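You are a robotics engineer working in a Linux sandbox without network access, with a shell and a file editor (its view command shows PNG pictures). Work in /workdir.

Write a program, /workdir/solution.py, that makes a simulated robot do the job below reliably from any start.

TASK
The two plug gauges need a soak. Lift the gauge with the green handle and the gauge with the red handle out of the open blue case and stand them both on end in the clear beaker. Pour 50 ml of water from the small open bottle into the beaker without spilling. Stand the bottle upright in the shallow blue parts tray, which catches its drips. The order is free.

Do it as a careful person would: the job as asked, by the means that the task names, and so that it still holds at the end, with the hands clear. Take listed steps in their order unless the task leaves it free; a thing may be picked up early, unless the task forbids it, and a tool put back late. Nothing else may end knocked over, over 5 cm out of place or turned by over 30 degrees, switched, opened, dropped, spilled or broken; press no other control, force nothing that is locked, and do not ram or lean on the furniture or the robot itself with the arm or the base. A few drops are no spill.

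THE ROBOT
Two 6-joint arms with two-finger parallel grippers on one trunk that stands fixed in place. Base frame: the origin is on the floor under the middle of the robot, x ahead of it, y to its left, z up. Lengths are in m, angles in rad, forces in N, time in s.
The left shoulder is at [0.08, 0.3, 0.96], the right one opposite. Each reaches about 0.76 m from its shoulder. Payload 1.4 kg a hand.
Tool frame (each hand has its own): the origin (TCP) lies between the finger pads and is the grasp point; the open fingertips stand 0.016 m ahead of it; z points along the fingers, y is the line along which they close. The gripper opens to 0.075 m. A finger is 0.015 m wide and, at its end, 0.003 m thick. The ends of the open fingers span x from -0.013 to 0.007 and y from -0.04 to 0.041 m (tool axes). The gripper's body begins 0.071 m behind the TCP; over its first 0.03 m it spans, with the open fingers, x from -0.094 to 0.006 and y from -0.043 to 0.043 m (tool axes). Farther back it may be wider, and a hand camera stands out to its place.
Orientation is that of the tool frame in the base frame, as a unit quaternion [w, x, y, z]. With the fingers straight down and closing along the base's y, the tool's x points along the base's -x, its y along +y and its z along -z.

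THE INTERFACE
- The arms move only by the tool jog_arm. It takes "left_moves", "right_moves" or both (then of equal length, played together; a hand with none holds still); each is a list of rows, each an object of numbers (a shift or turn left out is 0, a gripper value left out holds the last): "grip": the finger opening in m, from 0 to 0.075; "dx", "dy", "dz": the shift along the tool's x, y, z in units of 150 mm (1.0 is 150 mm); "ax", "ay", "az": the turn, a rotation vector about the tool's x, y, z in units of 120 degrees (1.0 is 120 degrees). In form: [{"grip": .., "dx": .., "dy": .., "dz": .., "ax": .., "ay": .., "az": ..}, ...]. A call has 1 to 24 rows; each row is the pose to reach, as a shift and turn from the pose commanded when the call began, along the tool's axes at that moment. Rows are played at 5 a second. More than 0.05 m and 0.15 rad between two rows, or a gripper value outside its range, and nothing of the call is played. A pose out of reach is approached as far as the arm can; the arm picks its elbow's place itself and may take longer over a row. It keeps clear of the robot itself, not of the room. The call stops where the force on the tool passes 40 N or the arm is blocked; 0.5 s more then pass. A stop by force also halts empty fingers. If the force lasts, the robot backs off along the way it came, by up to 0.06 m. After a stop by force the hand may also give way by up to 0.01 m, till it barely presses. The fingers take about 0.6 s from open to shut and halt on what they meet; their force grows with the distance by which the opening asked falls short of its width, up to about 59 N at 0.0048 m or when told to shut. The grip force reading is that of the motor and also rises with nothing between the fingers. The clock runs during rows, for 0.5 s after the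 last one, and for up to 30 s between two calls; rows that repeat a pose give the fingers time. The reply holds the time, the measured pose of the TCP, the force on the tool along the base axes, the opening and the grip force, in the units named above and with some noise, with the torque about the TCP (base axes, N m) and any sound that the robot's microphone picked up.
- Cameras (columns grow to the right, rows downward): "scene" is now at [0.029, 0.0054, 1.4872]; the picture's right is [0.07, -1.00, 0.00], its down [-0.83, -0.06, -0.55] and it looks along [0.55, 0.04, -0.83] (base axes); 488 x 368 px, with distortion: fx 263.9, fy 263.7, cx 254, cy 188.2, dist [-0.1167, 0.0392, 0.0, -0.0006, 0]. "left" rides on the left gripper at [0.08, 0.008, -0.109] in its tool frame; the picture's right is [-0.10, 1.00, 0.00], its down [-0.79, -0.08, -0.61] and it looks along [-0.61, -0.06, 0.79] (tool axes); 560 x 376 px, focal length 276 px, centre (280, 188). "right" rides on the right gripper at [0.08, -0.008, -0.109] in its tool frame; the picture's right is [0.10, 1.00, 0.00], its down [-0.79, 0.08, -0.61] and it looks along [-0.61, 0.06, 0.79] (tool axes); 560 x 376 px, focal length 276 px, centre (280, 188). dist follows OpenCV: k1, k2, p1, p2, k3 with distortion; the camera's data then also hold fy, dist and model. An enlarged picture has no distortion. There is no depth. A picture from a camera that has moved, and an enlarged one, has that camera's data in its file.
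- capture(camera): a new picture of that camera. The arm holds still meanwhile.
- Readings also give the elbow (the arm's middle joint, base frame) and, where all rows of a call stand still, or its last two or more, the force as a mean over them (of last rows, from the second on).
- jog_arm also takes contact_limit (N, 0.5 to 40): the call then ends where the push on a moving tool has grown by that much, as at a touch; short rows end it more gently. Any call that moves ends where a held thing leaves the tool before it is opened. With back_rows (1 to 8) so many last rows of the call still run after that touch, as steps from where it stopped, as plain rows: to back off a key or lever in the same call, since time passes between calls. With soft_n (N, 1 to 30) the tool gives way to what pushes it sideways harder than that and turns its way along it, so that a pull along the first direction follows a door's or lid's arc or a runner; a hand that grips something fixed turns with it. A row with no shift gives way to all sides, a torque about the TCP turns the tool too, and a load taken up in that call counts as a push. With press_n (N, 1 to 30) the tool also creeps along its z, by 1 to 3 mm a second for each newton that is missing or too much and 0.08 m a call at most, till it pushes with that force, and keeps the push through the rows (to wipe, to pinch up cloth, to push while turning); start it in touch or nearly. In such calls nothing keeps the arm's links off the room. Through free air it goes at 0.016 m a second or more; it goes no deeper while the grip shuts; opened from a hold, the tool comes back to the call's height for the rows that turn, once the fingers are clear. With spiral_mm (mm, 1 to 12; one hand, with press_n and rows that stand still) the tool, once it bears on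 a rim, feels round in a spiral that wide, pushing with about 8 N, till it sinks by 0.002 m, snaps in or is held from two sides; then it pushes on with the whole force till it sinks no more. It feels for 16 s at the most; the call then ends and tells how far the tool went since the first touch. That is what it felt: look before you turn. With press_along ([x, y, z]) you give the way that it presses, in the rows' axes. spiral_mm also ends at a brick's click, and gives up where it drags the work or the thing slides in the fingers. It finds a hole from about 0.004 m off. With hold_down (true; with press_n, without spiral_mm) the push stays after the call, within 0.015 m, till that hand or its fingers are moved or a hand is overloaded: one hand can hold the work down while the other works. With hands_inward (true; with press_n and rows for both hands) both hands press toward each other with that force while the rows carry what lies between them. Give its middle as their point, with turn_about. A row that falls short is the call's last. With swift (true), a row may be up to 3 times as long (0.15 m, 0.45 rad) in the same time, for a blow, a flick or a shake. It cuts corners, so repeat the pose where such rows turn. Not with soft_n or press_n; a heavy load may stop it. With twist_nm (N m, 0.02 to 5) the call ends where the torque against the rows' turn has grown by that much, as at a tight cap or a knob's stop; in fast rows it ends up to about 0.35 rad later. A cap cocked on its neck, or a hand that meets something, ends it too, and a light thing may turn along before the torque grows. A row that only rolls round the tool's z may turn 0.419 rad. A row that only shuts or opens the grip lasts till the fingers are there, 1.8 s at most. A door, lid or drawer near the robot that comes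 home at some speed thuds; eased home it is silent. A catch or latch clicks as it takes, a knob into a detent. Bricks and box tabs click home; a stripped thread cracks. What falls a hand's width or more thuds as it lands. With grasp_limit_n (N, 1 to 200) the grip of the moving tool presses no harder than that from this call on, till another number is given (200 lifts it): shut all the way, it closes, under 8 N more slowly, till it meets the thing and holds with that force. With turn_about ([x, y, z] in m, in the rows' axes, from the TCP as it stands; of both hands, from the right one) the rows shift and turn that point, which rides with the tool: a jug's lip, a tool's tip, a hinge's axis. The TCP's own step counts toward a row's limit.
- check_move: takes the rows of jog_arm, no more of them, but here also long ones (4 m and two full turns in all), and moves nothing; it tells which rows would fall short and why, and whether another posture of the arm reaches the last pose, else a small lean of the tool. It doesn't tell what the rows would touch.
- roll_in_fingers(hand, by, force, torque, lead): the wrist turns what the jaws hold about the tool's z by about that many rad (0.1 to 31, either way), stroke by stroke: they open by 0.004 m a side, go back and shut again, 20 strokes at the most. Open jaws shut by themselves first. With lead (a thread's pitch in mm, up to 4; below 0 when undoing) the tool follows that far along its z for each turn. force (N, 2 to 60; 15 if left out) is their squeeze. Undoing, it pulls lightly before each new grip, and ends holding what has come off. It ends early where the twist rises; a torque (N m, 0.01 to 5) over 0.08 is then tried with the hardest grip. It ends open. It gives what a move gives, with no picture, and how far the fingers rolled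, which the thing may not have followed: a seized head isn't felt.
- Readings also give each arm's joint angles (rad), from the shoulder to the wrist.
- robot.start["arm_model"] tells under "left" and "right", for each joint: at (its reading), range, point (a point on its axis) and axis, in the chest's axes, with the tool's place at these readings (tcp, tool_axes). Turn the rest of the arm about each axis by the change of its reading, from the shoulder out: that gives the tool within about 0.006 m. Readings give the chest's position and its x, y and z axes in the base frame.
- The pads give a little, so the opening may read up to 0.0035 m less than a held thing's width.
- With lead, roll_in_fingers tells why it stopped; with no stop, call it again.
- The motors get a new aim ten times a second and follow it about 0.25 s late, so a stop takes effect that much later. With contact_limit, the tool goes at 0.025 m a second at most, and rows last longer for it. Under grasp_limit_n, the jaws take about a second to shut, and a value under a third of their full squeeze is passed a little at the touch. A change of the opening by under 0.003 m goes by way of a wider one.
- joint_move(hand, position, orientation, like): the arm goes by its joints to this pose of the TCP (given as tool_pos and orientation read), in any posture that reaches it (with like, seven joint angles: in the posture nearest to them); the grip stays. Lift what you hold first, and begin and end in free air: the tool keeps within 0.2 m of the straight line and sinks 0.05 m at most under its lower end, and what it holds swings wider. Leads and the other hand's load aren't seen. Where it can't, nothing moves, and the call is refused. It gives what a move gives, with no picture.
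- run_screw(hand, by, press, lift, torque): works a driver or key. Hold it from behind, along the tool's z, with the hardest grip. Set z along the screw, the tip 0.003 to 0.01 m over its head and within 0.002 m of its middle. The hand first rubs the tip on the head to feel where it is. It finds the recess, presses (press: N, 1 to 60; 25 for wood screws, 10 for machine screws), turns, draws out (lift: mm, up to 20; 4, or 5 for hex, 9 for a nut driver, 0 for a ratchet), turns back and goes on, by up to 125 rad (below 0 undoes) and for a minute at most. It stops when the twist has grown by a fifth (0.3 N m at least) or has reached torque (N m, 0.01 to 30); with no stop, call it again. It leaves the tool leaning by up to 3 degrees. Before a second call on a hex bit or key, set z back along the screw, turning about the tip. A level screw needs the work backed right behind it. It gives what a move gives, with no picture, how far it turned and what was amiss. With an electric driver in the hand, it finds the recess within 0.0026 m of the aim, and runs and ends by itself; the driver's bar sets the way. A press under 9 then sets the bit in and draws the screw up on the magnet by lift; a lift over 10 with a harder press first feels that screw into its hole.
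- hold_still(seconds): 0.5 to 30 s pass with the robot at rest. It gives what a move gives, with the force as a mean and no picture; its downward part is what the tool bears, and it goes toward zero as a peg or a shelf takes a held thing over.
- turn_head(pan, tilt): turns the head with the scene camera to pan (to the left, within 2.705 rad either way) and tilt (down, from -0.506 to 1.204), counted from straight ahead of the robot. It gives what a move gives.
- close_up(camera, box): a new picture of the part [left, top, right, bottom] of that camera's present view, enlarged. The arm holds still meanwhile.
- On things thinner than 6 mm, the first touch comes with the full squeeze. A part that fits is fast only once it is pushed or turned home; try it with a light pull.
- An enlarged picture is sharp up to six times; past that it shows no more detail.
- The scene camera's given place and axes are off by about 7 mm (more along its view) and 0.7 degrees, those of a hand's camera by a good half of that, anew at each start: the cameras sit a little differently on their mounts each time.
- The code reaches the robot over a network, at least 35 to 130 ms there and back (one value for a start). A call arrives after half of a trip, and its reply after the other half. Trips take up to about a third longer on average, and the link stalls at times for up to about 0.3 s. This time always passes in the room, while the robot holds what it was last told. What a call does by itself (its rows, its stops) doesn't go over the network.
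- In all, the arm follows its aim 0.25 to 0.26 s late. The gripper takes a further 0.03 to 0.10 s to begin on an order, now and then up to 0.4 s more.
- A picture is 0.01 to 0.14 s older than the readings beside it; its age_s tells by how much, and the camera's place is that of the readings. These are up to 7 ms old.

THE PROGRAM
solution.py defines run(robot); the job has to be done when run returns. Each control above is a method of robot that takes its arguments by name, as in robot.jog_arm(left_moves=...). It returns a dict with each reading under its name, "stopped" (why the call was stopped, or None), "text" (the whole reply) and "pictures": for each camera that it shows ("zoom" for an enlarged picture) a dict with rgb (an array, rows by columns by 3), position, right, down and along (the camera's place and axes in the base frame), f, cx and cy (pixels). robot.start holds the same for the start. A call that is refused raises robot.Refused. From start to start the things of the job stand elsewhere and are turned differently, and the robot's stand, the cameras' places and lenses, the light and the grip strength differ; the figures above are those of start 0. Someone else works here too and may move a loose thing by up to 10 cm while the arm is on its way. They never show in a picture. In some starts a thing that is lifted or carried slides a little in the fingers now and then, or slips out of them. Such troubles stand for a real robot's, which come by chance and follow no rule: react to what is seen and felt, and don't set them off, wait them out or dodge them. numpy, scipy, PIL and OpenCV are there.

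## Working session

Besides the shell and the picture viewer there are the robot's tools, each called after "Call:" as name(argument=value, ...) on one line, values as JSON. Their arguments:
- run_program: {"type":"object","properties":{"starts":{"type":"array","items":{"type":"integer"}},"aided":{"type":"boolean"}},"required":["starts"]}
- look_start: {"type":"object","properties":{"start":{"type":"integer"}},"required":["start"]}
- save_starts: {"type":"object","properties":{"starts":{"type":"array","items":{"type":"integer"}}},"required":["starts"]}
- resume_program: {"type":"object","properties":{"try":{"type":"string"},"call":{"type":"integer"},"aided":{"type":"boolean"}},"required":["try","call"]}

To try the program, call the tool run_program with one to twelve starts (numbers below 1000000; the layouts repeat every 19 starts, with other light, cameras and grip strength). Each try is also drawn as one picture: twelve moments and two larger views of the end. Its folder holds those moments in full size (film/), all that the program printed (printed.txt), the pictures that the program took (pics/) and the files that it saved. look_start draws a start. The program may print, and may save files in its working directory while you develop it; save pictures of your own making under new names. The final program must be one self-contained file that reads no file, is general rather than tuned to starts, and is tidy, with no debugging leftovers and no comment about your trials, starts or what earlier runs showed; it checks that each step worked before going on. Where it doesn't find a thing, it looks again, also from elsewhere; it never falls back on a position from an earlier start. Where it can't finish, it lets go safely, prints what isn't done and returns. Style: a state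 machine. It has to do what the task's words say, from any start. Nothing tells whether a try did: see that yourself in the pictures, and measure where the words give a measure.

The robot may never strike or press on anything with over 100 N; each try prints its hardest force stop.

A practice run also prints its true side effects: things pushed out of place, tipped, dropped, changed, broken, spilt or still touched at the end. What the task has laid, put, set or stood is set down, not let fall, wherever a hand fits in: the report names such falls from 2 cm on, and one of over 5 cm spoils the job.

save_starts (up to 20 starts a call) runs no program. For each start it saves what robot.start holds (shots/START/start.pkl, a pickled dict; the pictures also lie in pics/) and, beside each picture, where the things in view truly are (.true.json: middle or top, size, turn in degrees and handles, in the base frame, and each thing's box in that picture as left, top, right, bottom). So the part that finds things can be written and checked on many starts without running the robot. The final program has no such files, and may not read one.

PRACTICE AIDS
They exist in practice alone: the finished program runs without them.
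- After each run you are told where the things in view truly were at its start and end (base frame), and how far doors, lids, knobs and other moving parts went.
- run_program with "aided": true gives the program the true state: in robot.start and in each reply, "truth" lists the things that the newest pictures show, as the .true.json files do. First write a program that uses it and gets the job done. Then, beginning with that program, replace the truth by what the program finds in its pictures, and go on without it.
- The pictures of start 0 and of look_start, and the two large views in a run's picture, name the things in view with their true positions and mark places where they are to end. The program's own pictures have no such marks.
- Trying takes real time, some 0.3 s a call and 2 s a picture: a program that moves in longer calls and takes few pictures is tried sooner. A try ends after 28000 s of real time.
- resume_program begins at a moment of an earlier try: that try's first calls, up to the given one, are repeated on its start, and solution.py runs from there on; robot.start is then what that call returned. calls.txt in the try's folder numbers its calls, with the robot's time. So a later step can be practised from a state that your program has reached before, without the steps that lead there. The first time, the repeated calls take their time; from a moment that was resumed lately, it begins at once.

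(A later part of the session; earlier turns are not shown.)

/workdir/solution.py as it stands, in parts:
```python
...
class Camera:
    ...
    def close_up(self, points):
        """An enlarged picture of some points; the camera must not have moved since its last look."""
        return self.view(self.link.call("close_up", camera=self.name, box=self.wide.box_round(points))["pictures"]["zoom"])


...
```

View /workdir/view/a.png

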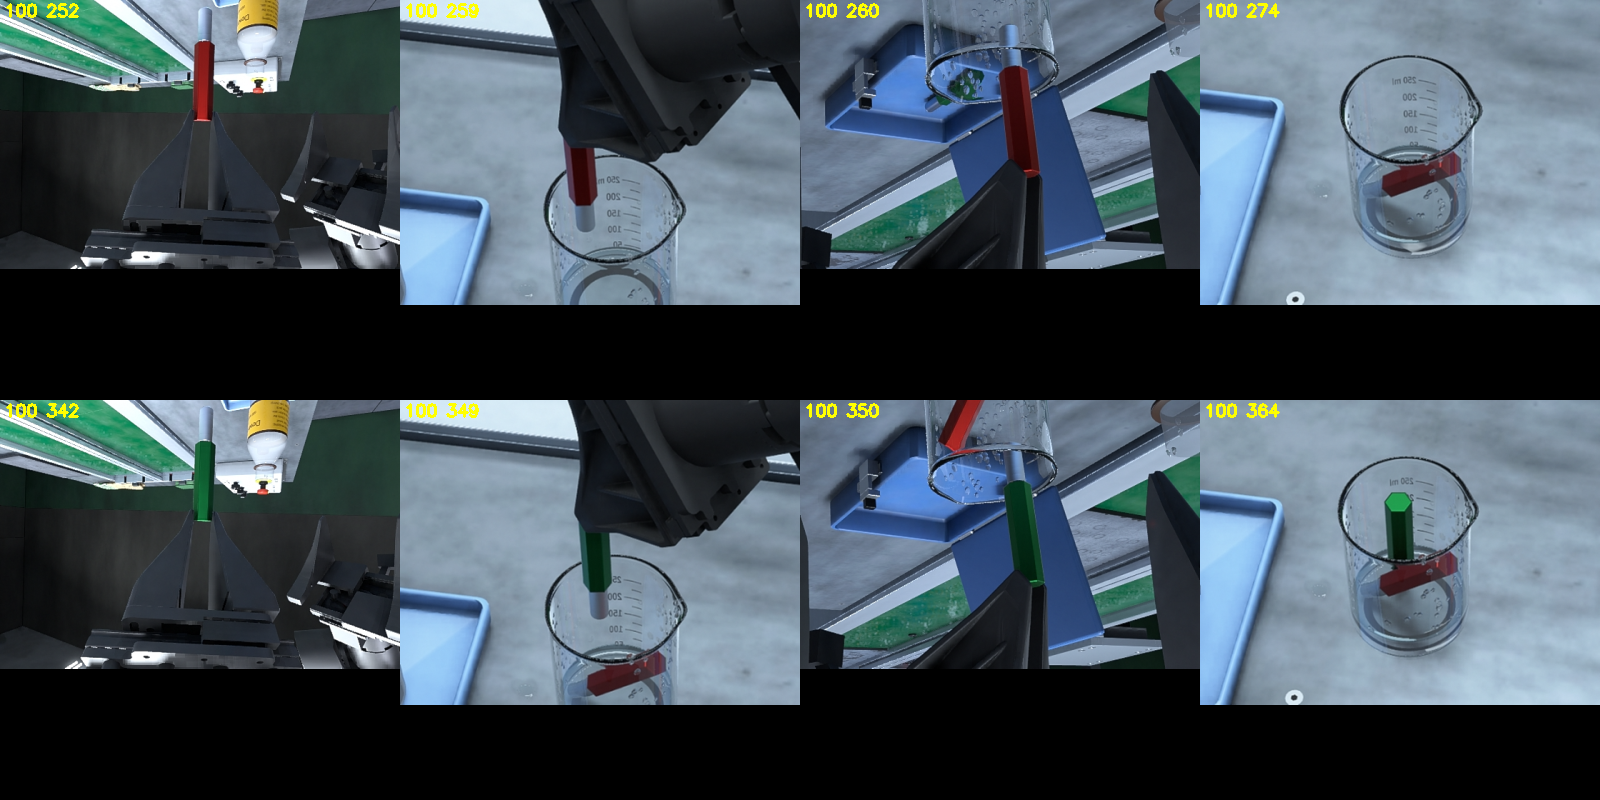

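```bash
cd /workdir; for s in 100 102 106 107; do echo $s; grep -n -B6 -A1 hold_still runs/035_start$s/calls.txt | awk -F'[-:]' '{print $2}' | awk '$2>230' | tr '\n' '|' | sed 's/ s / /g; s/jog_arm/j/g'; echo; done; cat tools/build.sh; cat src/x_drop.py; cat src/x_gauges.py
```

```text
100
234 281.4 close_up|235 281.5 close_up|236 284.8 j|237 285.9 j|238 286.9 j|239 287.9 j|240 289.0 hold_still|241 292.6 j|320 401.1 close_up|321 401.1 close_up|322 403.9 j|323 405.1 j|324 406.3 j|325 407.6 j|326 408.7 hold_still|327 412.3 j|
102
225 288.6 close_up|226 288.7 close_up|227 291.4 j|228 292.4 j|229 293.7 j|230 294.7 j|231 295.8 hold_still|232 299.5 j|326 427.6 close_up|327 427.7 close_up|328 430.9 j|329 432.3 j|330 433.6 j|331 434.6 j|332 435.7 hold_still|333 439.4 j|
106
224 292.5 close_up|225 292.6 close_up|226 295.1 j|227 296.4 j|228 297.6 j|229 299.0 j|230 300.2 hold_still|231 303.9 j|252 342.0 j|253 343.9 j|254 345.1 j|255 345.2 capture|256 347.1 j|257 350.1 j|258 351.2 hold_still|259 352.1 j|318 441.6 j|319 442.6 j|320 443.7 j|321 444.7 j|322 446.6 j|323 448.2 j|324 449.3 hold_still|325 450.2 j|326 451.3 hold_still|327 452.5 j|379 516.1 close_up|380 516.3 close_up|381 519.3 j|382 520.7 j|383 521.8 j|384 523.1 j|385 524.3 hold_still|386 528.1 j|
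107
236 287.9 close_up|237 288.0 close_up|238 291.0 j|239 292.2 j|240 293.4 j|241 294.4 j|242 295.6 hold_still|243 299.4 j|270 340.1 j|271 341.8 j|272 343.2 j|273 343.3 capture|274 344.6 j|275 349.8 j|276 350.9 hold_still|277 352.1 j|361 460.5 close_up|362 460.6 close_up|363 463.7 j|364 465.1 j|365 466.4 j|366 467.4 j|367 468.4 hold_still|368 472.1 j|
#!/bin/bash
# build.sh [dev [extra.py]]
cd /workdir
cat src/p[0-9]_*.py > solution.py
[ "$1" = dev ] && cat src/dev.py $2 >> solution.py
python -m py_compile solution.py && wc -l solution.py
import random
def DEV(j):
    global MOST_SETBACKS
    MOST_SETBACKS=4
    rng=random.Random(int(abs(j.link.robot.start['right_tool_pos'][0]*1e4+j.link.robot.start['pictures']['scene']['f']*977))+SEED)
    j.ml=50.; Layout.bottle_in_tray=lambda s:True
    N=[0]; armed=[None]; lay0=Job.lay_gauge; post0=Job.post_watch; play0=Arm.play; un0=Job.unfinished
    j.unfinished=lambda: [] if N[0]>DROPS_N else un0(j)
    def dropped(how):
        j.link.wait(0.8); j.held_gauge=None; j.setbacks[j.task]=0
        note('DROP',N[0],how,'tool',j.right.pose.p); return j.survey
    def play(self,postures,grip=None):
        if self.side=='right' and armed[0] is not None:
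            if armed[0]<len(postures):
                k=armed[0]; armed[0]=None
                if k: play0(self,postures[:k],grip)
                play0(self,postures[k:k+2],0.03); raise StopIteration
            armed[0]-=len(postures)
        return play0(self,postures,grip)
    Arm.play=play
    def mischief():
        arm=j.right; N[0]+=1; note('PICKED after',j.setbacks[j.task],'setbacks')
        if N[0]>DROPS_N: return lay0(j) and j.survey
        if rng.random()<P_CASE:
            for _ in range(60):
                g=composed(arm.goal,j.held_gauge); R=turn_about(UP,rng.uniform(-25,25))@arm.goal.R
                c=placed([rng.uniform(-.07,.035),rng.uniform(-.085,.06),0],j.layout.case); c[2]=BENCH_Z+rng.uniform(.048,.065)
                goal=Pose(c-R@placed([.013,0,0],j.held_gauge),R)
                if arm.ease(goal)>0.05 and least_room(j.layout.obstacles(),gripper_points(.03),goal)>.008:
                    j.take_gauge_to(goal); arm.set_gap(.03); return dropped('case')
        armed[0]=rng.randrange(2,22)
        try: r=lay0(j)
        except StopIteration: return dropped('lay')
        armed[0]=None; return r
    j.lay_gauge=mischief; j.post_watch=mischief
DROPS_N=7; P_CASE=0.75; SEED=0
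def DEV(j):
    j.setbacks['pour']=j.setbacks['stand the bottle']=99
```

```bash
cd /workdir; cat > src/x_probe.py <<'E'
import numpy as np
from scipy.spatial.transform import Rotation
np.set_printoptions(precision=4,suppress=True,linewidth=200)
def tell(tag,r,rd):
    T={t['name']:t for t in r.get('truth',[])}
    w,x,y,z=rd['right_orientation']; R=Rotation.from_quat([x,y,z,w]).as_matrix()
    print(tag,'t',rd['t'],'tool',rd['right_tool_pos'],'z',R[:,2],'y',R[:,1],'gap',rd['right_finger_gap'],'F',rd['right_force'])
    for n in T:
        if 'gauge' in n or 'beaker' in n: print('   ',n,{k:v for k,v in T[n].items() if k in('centre','tilt','yaw','foot_top_z','axis','up')})
    return T
def run(robot):
    rd=robot.start
    r=robot.capture(camera='scene'); T=tell('before',r,r if 'right_tool_pos' in r else rd)
    print([t for t in r['truth'] if 'gauge' in t['name']])
    robot.capture(camera='left'); robot.capture(camera='right')
    box=T['sample beaker']['box']; box=[box[0]-15,box[1]-25,box[2]+15,box[3]+5]
    robot.close_up(camera='scene',box=box)
    rd=robot.jog_arm(right_moves=[{'grip':0.019}])
    for k in range(4):
        r=robot.close_up(camera='scene',box=box); tell('after',r,r if 'right_tool_pos' in r else rd)
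    rd=robot.hold_still(seconds=0.5)
    r=robot.close_up(camera='scene',box=box); tell('late',r,rd)
    robot.capture(camera='left')
E
cp src/x_probe.py solution.py; python - <<'E'
import json,glob
f=glob.glob('/workdir/shots/*/pics/*scene*.true.json')[0]
d=json.load(open(f)); 
for t in (d if isinstance(d,list) else d.get('things',d)):
    if 'gauge' in t['name'] or 'beaker' in t['name']: print(t)
E
```

```text
{'name': 'green plug gauge', 'centre': [0.491, -0.1, 0.89], 'size': [0.013, 0.08, 0.015], 'yaw': 180.0, 'tilt': 30, 'foot_top_z': [0.881, 0.9], 'box': [292, 220, 320, 226]}
{'name': 'sample beaker', 'centre': [0.418, 0.053, 0.927], 'size': [0.075, 0.071, 0.095], 'yaw': 96.0, 'tilt': 0, 'foot_top_z': [0.88, 0.975], 'box': [236, 212, 266, 254]}
{'name': 'red plug gauge', 'centre': [0.441, -0.1, 0.89], 'size': [0.013, 0.08, 0.015], 'yaw': 180.0, 'tilt': 30, 'foot_top_z': [0.881, 0.9], 'box': [292, 234, 321, 241]}
{'name': 'gauge case catch', 'centre': [0.399, -0.078, 0.905], 'handles': [[0.4, -0.078, 0.923]], 'moves': 'slides', 'axis': [0.0, 1.0, 0.0], 'now': 0.022, 'shut_open': [0.0, 0.022], 'box': [296, 242, 304, 252]}
```

Call:
resume_program(try="035_start100", call=238, aided=true)

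```text
start 100: the program crashed; ended at 286 s after 3 calls; force stops 0; side effects: plug gauge red is still touched; picture: runs/036_start100/film.png
truly, at the start (base frame, m): green plug gauge middle [0.541, -0.1, 0.89], turned 180.0 degrees; sample beaker middle [0.44, 0.096, 0.927], turned 95.0 degrees; red plug gauge middle [0.491, -0.1, 0.89], turned 180.0 degrees; small water bottle middle [0.547, 0.407, 0.95], turned 143.0 degrees; parts tray top [0.42, 0.238, 0.884], turned 0.0 degrees; blue parts tray middle [0.42, 0.238, 0.889], turned 0.0 degrees; water bottle cap middle [0.45, 0.5, 0.887], turned -180.0 degrees; gauge case catch middle [0.449, -0.078, 0.905], slid to 0.022 (shut 0.0, open 0.022); blue gauge case middle [0.519, -0.1, 0.894], turned -180.0 degrees; gauge case lid middle [0.606, -0.101, 0.971], turned to 105.0 degrees (shut 0.0, open 105.0); belt speed dial middle [0.545, 0.64, 0.946], turned to 0.0 degrees (shut -90.0, open 90.0)
truly, at the end (base frame, m): green plug gauge middle [0.541, -0.1, 0.89], turned -180.0 degrees; sample beaker middle [0.44, 0.096, 0.927], turned 95.0 degrees; red plug gauge middle [0.447, 0.111, 0.939], turned 131.0 degrees; small water bottle middle [0.421, 0.242, 0.954], turned 72.0 degrees; parts tray top [0.42, 0.238, 0.884], turned 0.0 degrees; blue parts tray middle [0.42, 0.238, 0.889], turned 0.0 degrees; gauge case catch middle [0.448, -0.078, 0.905], slid to 0.022 (shut 0.0, open 0.022); blue gauge case middle [0.518, -0.1, 0.894], turned -180.0 degrees; gauge case lid middle [0.605, -0.101, 0.971], turned to 104.9 degrees (shut 0.0, open 105.0); belt emergency stop middle [0.455, 0.64, 0.961], slid to 0.0 (shut 0.0, open 0.008)
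truly, parts that move: gauge case catch slides from 0 (shut) to 22 (open) mm: 22 at the start, 22 to 22 on the way, 22 at the end; gauge case lid turns from 0 (shut) to 105 (open) degrees: 105 at the start, 104.9 to 105 on the way, 104.9 at the end; belt speed dial turns from -90 (shut) to 90 (open) degrees: 0 at the start, 0 to 0 on the way, 0 at the end; right lane switch turns from -45 (shut) to 45 (open) degrees: 0 at the start, 0 to 0 on the way, 0 at the end; left lane switch turns from -45 (shut) to 45 (open) degrees: 0 at the start, 0 to 0 on the way, 0 at the end; belt emergency stop slides from 0 (shut) to 8 (open) mm: 0 at the start, 0 to 0 on the way, 0 at the end
before t 285.7 tool [0.4358, 0.1093, 0.9977] z [ 0.3366  0.7784 -0.5299] y [-0.9221  0.3866 -0.0178] gap 0.0135 F [-1.6, -1.5, 1.1]
    sample beaker {'centre': [0.44, 0.096, 0.927], 'yaw': 95.0, 'tilt': 0, 'foot_top_z': [0.88, 0.975]}
    red plug gauge {'centre': [0.447, 0.111, 0.939], 'yaw': 131.0, 'tilt': 91, 'foot_top_z': [0.899, 0.979]}
    gauge case catch {'centre': [0.448, -0.078, 0.905], 'axis': [0.0, 1.0, 0.0]}
    blue gauge case {'centre': [0.518, -0.1, 0.894], 'yaw': -180.0, 'tilt': 0, 'foot_top_z': [0.88, 0.908]}
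    gauge case lid {'centre': [0.605, -0.101, 0.971], 'axis': [0.0, 1.0, 0.0]}
[{'name': 'red plug gauge', 'centre': [0.447, 0.111, 0.939], 'size': [0.013, 0.08, 0.015], 'yaw': 131.0, 'tilt': 91, 'foot_top_z': [0.899, 0.979]}, {'name': 'gauge case catch', 'centre': [0.448, -0.078, 0.905], 'handles': [[0.449, -0.078, 0.923]], 'moves': 'slides', 'axis': [0.0, 1.0, 0.0], 'now': 0.022, 'shut_open': [0.0, 0.022]}, {'name': 'blue gauge case', 'centre': [0.518, -0.1, 0.894], 'size': [0.13, 0.164, 0.028], 'yaw': -180.0, 'tilt': 0, 'foot_top_z': [0.88, 0.908]}, {'name': 'gauge case lid', 'centre': [0.605, -0.101, 0.971], 'handles': [[0.626, -0.112, 0.994]], 'moves': 'turns', 'axis': [0.0, 1.0, 0.0], 'pivot': [0.583, -0.1, 0.908], 'now': 104.9, 'shut_open': [0.0, 105.0]}]
Traceback (most recent call last):
  File "solution.py", line 16, in run
    box=T['sample beaker']['box']; box=[box[0]-15,box[1]-25,box[2]+15,box[3]+5]
        ~~~~~~~~~~~~~~~~~~^^^^^^^
KeyError: 'box'
```

```bash
cd /workdir; python - <<'E'
s=open('src/x_probe.py').read()
s=s.replace("""    print([t for t in r['truth'] if 'gauge' in t['name']])\n""","")
s=s.replace("box=T['sample beaker']['box']; box=[box[0]-15,box[1]-25,box[2]+15,box[3]+5]",
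"p=r['pictures']['scene']; d=np.array(T['sample beaker']['centre'])+[0,0,.01]-p['position']; u=p['cx']+p['f']*(d@p['right'])/(d@p['along']); v=p['cy']+p['f']*(d@p['down'])/(d@p['along']); box=[int(u-40),int(v-30),int(u+40),int(v+30)]")
s=s.replace("if 'gauge' in n or 'beaker' in n","if 'plug' in n or 'beaker' in n and tag=='before'").replace("'foot_top_z','axis','up'","'foot_top_z'")
s=s.replace("""    print(tag,'t',rd['t'],'tool',rd['right_tool_pos'],'z',R[:,2],'y',R[:,1],'gap',rd['right_finger_gap'],'F',rd['right_force'])""","""    print(tag,rd['t'],rd['right_tool_pos'],R[:,2],rd['right_finger_gap'])""")
s=s.replace("print('   ',n,{k:v for k,v in T[n].items() if k in('centre','tilt','yaw','foot_top_z')})","print('   ',n[:5],*[T[n].get(k) for k in('centre','tilt','yaw','foot_top_z')])")
open('src/x_probe.py','w').write(s)
E
cp src/x_probe.py solution.py
```

```text
(no output)
```

Call:
resume_program(try="035_start100", call=238, aided=true)

```text
start 100: the program ran to its end; ended at 289 s after 12 calls; force stops 0; side effects: none; picture: runs/037_start100/film.png
truly, at the start (base frame, m): green plug gauge middle [0.541, -0.1, 0.89], turned 180.0 degrees; sample beaker middle [0.44, 0.096, 0.927], turned 95.0 degrees; red plug gauge middle [0.491, -0.1, 0.89], turned 180.0 degrees; small water bottle middle [0.547, 0.407, 0.95], turned 143.0 degrees; parts tray top [0.42, 0.238, 0.884], turned 0.0 degrees; blue parts tray middle [0.42, 0.238, 0.889], turned 0.0 degrees; water bottle cap middle [0.45, 0.5, 0.887], turned -180.0 degrees; gauge case catch middle [0.449, -0.078, 0.905], slid to 0.022 (shut 0.0, open 0.022); blue gauge case middle [0.519, -0.1, 0.894], turned -180.0 degrees; gauge case lid middle [0.606, -0.101, 0.971],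 turned to 105.0 degrees (shut 0.0, open 105.0); belt speed dial middle [0.545, 0.64, 0.946], turned to 0.0 degrees (shut -90.0, open 90.0)
truly, at the end (base frame, m): green plug gauge middle [0.541, -0.1, 0.89], turned -180.0 degrees; sample beaker middle [0.44, 0.096, 0.927], turned 95.0 degrees; red plug gauge middle [0.448, 0.11, 0.924], turned 131.0 degrees; small water bottle middle [0.421, 0.242, 0.954], turned 72.0 degrees; parts tray top [0.42, 0.238, 0.884], turned 0.0 degrees; blue parts tray middle [0.42, 0.238, 0.889], turned 0.0 degrees; gauge case catch middle [0.448, -0.078, 0.905], slid to 0.022 (shut 0.0, open 0.022); blue gauge case middle [0.518, -0.1, 0.894], turned -180.0 degrees; gauge case lid middle [0.605, -0.101, 0.971], turned to 104.9 degrees (shut 0.0, open 105.0); belt emergency stop middle [0.455, 0.64, 0.961], slid to 0.0 (shut 0.0, open 0.008)
truly, parts that move: gauge case catch slides from 0 (shut) to 22 (open) mm: 22 at the start, 22 to 22 on the way, 22 at the end; gauge case lid turns from 0 (shut) to 105 (open) degrees: 105 at the start, 104.9 to 105 on the way, 104.9 at the end; belt speed dial turns from -90 (shut) to 90 (open) degrees: 0 at the start, 0 to 0 on the way, 0 at the end; belt emergency stop slides from 0 (shut) to 8 (open) mm: 0 at the start, 0 to 0 on the way, 0 at the end
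before 285.7 [0.4358, 0.1093, 0.9977] [ 0.3366  0.7784 -0.5299] 0.0135
    green [0.541, -0.1, 0.89] 30 -180.0 [0.881, 0.9]
    sampl [0.44, 0.096, 0.927] 0 95.0 [0.88, 0.975]
    red p [0.447, 0.111, 0.939] 91 131.0 [0.899, 0.979]
after 287.1 [0.4358, 0.1093, 0.9977] [ 0.3374  0.7783 -0.5295] 0.0185
    green [0.541, -0.1, 0.89] 30 -180.0 [0.881, 0.9]
    red p [0.448, 0.11, 0.924] 90 131.0 [0.884, 0.964]
after 287.1 [0.4358, 0.1093, 0.9977] [ 0.3374  0.7783 -0.5295] 0.0185
    green [0.541, -0.1, 0.89] 30 -180.0 [0.881, 0.9]
    red p [0.448, 0.11, 0.924] 90 131.0 [0.884, 0.964]
after 287.1 [0.4358, 0.1093, 0.9977] [ 0.3374  0.7783 -0.5295] 0.0185
    green [0.541, -0.1, 0.89] 30 -180.0 [0.881, 0.9]
    red p [0.448, 0.11, 0.924] 90 131.0 [0.884, 0.964]
after 287.1 [0.4358, 0.1093, 0.9977] [ 0.3374  0.7783 -0.5295] 0.0185
    green [0.541, -0.1, 0.89] 30 -180.0 [0.881, 0.9]
    red p [0.448, 0.11, 0.924] 90 131.0 [0.884, 0.964]
late 288.5 [0.4358, 0.1094, 0.9976] [ 0.3374  0.7783 -0.5295] 0.0185
    green [0.541, -0.1, 0.89] 30 -180.0 [0.881, 0.9]
    red p [0.448, 0.11, 0.924] 90 131.0 [0.884, 0.964]
```

```bash
cd /workdir; python - <<'E'
s=open('src/x_probe.py').read()
s=s[:s.index("    rd=robot.jog_arm(")]
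open('src/x_look.py','w').write(s)
E
cp src/x_look.py solution.py
```

```text
(no output)
```

Call:
resume_program(try="035_start100", call=240, aided=true)

```text
start 100: the program ran to its end; ended at 288 s after 4 calls; force stops 0; side effects: none; picture: runs/038_start100/film.png
truly, at the start (base frame, m): green plug gauge middle [0.541, -0.1, 0.89], turned 180.0 degrees; sample beaker middle [0.44, 0.096, 0.927], turned 95.0 degrees; red plug gauge middle [0.491, -0.1, 0.89], turned 180.0 degrees; small water bottle middle [0.547, 0.407, 0.95], turned 143.0 degrees; parts tray top [0.42, 0.238, 0.884], turned 0.0 degrees; blue parts tray middle [0.42, 0.238, 0.889], turned 0.0 degrees; water bottle cap middle [0.45, 0.5, 0.887], turned -180.0 degrees; gauge case catch middle [0.449, -0.078, 0.905], slid to 0.022 (shut 0.0, open 0.022); blue gauge case middle [0.519, -0.1, 0.894], turned -180.0 degrees; gauge case lid middle [0.606, -0.101, 0.971], turned to 105.0 degrees (shut 0.0, open 105.0); belt speed dial middle [0.545, 0.64, 0.946], turned to 0.0 degrees (shut -90.0, open 90.0)
truly, at the end (base frame, m): green plug gauge middle [0.541, -0.1, 0.89], turned -180.0 degrees; sample beaker middle [0.44, 0.096, 0.927], turned 95.0 degrees; red plug gauge middle [0.448, 0.11, 0.924], turned 131.0 degrees; small water bottle middle [0.421, 0.242, 0.954], turned 72.0 degrees; parts tray top [0.42, 0.238, 0.884], turned 0.0 degrees; blue parts tray middle [0.42, 0.238, 0.889], turned 0.0 degrees; gauge case catch middle [0.448, -0.078, 0.905], slid to 0.022 (shut 0.0, open 0.022); blue gauge case middle [0.518, -0.1, 0.894], turned -180.0 degrees; gauge case lid middle [0.605, -0.101, 0.971], turned to 104.9 degrees (shut 0.0, open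 105.0); belt emergency stop middle [0.455, 0.64, 0.961], slid to 0.0 (shut 0.0, open 0.008)
truly, parts that move: gauge case catch slides from 0 (shut) to 22 (open) mm: 22 at the start, 22 to 22 on the way, 22 at the end; gauge case lid turns from 0 (shut) to 105 (open) degrees: 105 at the start, 104.9 to 105 on the way, 104.9 at the end; belt speed dial turns from -90 (shut) to 90 (open) degrees: 0 at the start, 0 to 0 on the way, 0 at the end; belt emergency stop slides from 0 (shut) to 8 (open) mm: 0 at the start, 0 to 0 on the way, 0 at the end
before 288.1 [0.436, 0.1093, 0.9977] [ 0.3374  0.7783 -0.5295] 0.0184
    green [0.541, -0.1, 0.89] 30 -180.0 [0.881, 0.9]
    sampl [0.44, 0.096, 0.927] 0 95.0 [0.88, 0.975]
    red p [0.448, 0.11, 0.924] 90 131.0 [0.884, 0.964]
```

```bash
cd /workdir; sed -n 236,252p runs/035_start100/calls.txt; tail -8 runs/038_start100/calls.txt; head -5 solution.py; ls runs | tail -4
```

```text
236 284.8 s jog_arm
237 285.9 s jog_arm
238 286.9 s jog_arm
239 287.9 s jog_arm
240 289.0 s hold_still
241 292.6 s jog_arm
242 297.3 s jog_arm
243 302.8 s jog_arm
244 304.0 s jog_arm
245 304.1 s capture
246 305.8 s close_up
247 306.9 s close_up
248 307.1 s close_up
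249 307.2 s capture
250 307.3 s close_up
251 318.1 s jog_arm
252 318.2 s capture
237 285.9 s jog_arm
238 285.7 s jog_arm
239 287.0 s jog_arm
240 288.1 s hold_still
241 288.1 s capture
242 288.2 s capture
243 288.3 s capture
244 288.4 s close_up
import numpy as np
from scipy.spatial.transform import Rotation
np.set_printoptions(precision=4,suppress=True,linewidth=200)
def tell(tag,r,rd):
    T={t['name']:t for t in r.get('truth',[])}
035_start99
036_start100
037_start100
038_start100
```

Call:
resume_program(try="035_start100", call=241, aided=true)

```text
start 100: the program ran to its end; ended at 292 s after 4 calls; force stops 0; side effects: none; picture: runs/039_start100/film.png
truly, at the start (base frame, m): green plug gauge middle [0.541, -0.1, 0.89], turned 180.0 degrees; sample beaker middle [0.44, 0.096, 0.927], turned 95.0 degrees; red plug gauge middle [0.491, -0.1, 0.89], turned 180.0 degrees; small water bottle middle [0.547, 0.407, 0.95], turned 143.0 degrees; parts tray top [0.42, 0.238, 0.884], turned 0.0 degrees; blue parts tray middle [0.42, 0.238, 0.889], turned 0.0 degrees; water bottle cap middle [0.45, 0.5, 0.887], turned -180.0 degrees; gauge case catch middle [0.449, -0.078, 0.905], slid to 0.022 (shut 0.0, open 0.022); blue gauge case middle [0.519, -0.1, 0.894], turned -180.0 degrees; gauge case lid middle [0.606, -0.101, 0.971], turned to 105.0 degrees (shut 0.0, open 105.0); belt speed dial middle [0.545, 0.64, 0.946], turned to 0.0 degrees (shut -90.0, open 90.0)
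truly, at the end (base frame, m): green plug gauge middle [0.541, -0.1, 0.89], turned -180.0 degrees; sample beaker middle [0.44, 0.096, 0.927], turned 95.0 degrees; red plug gauge middle [0.448, 0.11, 0.924], turned 131.0 degrees; small water bottle middle [0.421, 0.242, 0.954], turned 72.0 degrees; parts tray top [0.42, 0.238, 0.884], turned 0.0 degrees; blue parts tray middle [0.42, 0.238, 0.889], turned 0.0 degrees; gauge case catch middle [0.448, -0.078, 0.905], slid to 0.022 (shut 0.0, open 0.022); gauge case lid middle [0.605, -0.101, 0.971], turned to 104.9 degrees (shut 0.0, open 105.0); blue gauge case middle [0.518, -0.1, 0.894], turned -180.0 degrees; water bottle cap middle [0.45, 0.5, 0.887], turned -180.0 degrees; belt emergency stop middle [0.455, 0.64, 0.961], slid to 0.0 (shut 0.0, open 0.008)
truly, parts that move: gauge case catch slides from 0 (shut) to 22 (open) mm: 22 at the start, 22 to 22 on the way, 22 at the end; gauge case lid turns from 0 (shut) to 105 (open) degrees: 105 at the start, 104.9 to 105 on the way, 104.9 at the end; belt speed dial turns from -90 (shut) to 90 (open) degrees: 0 at the start, 0 to 0 on the way, 0 at the end; belt emergency stop slides from 0 (shut) to 8 (open) mm: 0 at the start, 0 to 0 on the way, 0 at the end
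before 291.7 [0.4356, 0.1082, 1.1078] [ 0.342   0.7861 -0.5149] 0.0185
    green [0.541, -0.1, 0.89] 30 -180.0 [0.881, 0.9]
    sampl [0.44, 0.096, 0.927] 0 95.0 [0.88, 0.975]
    red p [0.448, 0.11, 0.924] 90 131.0 [0.884, 0.964]
```

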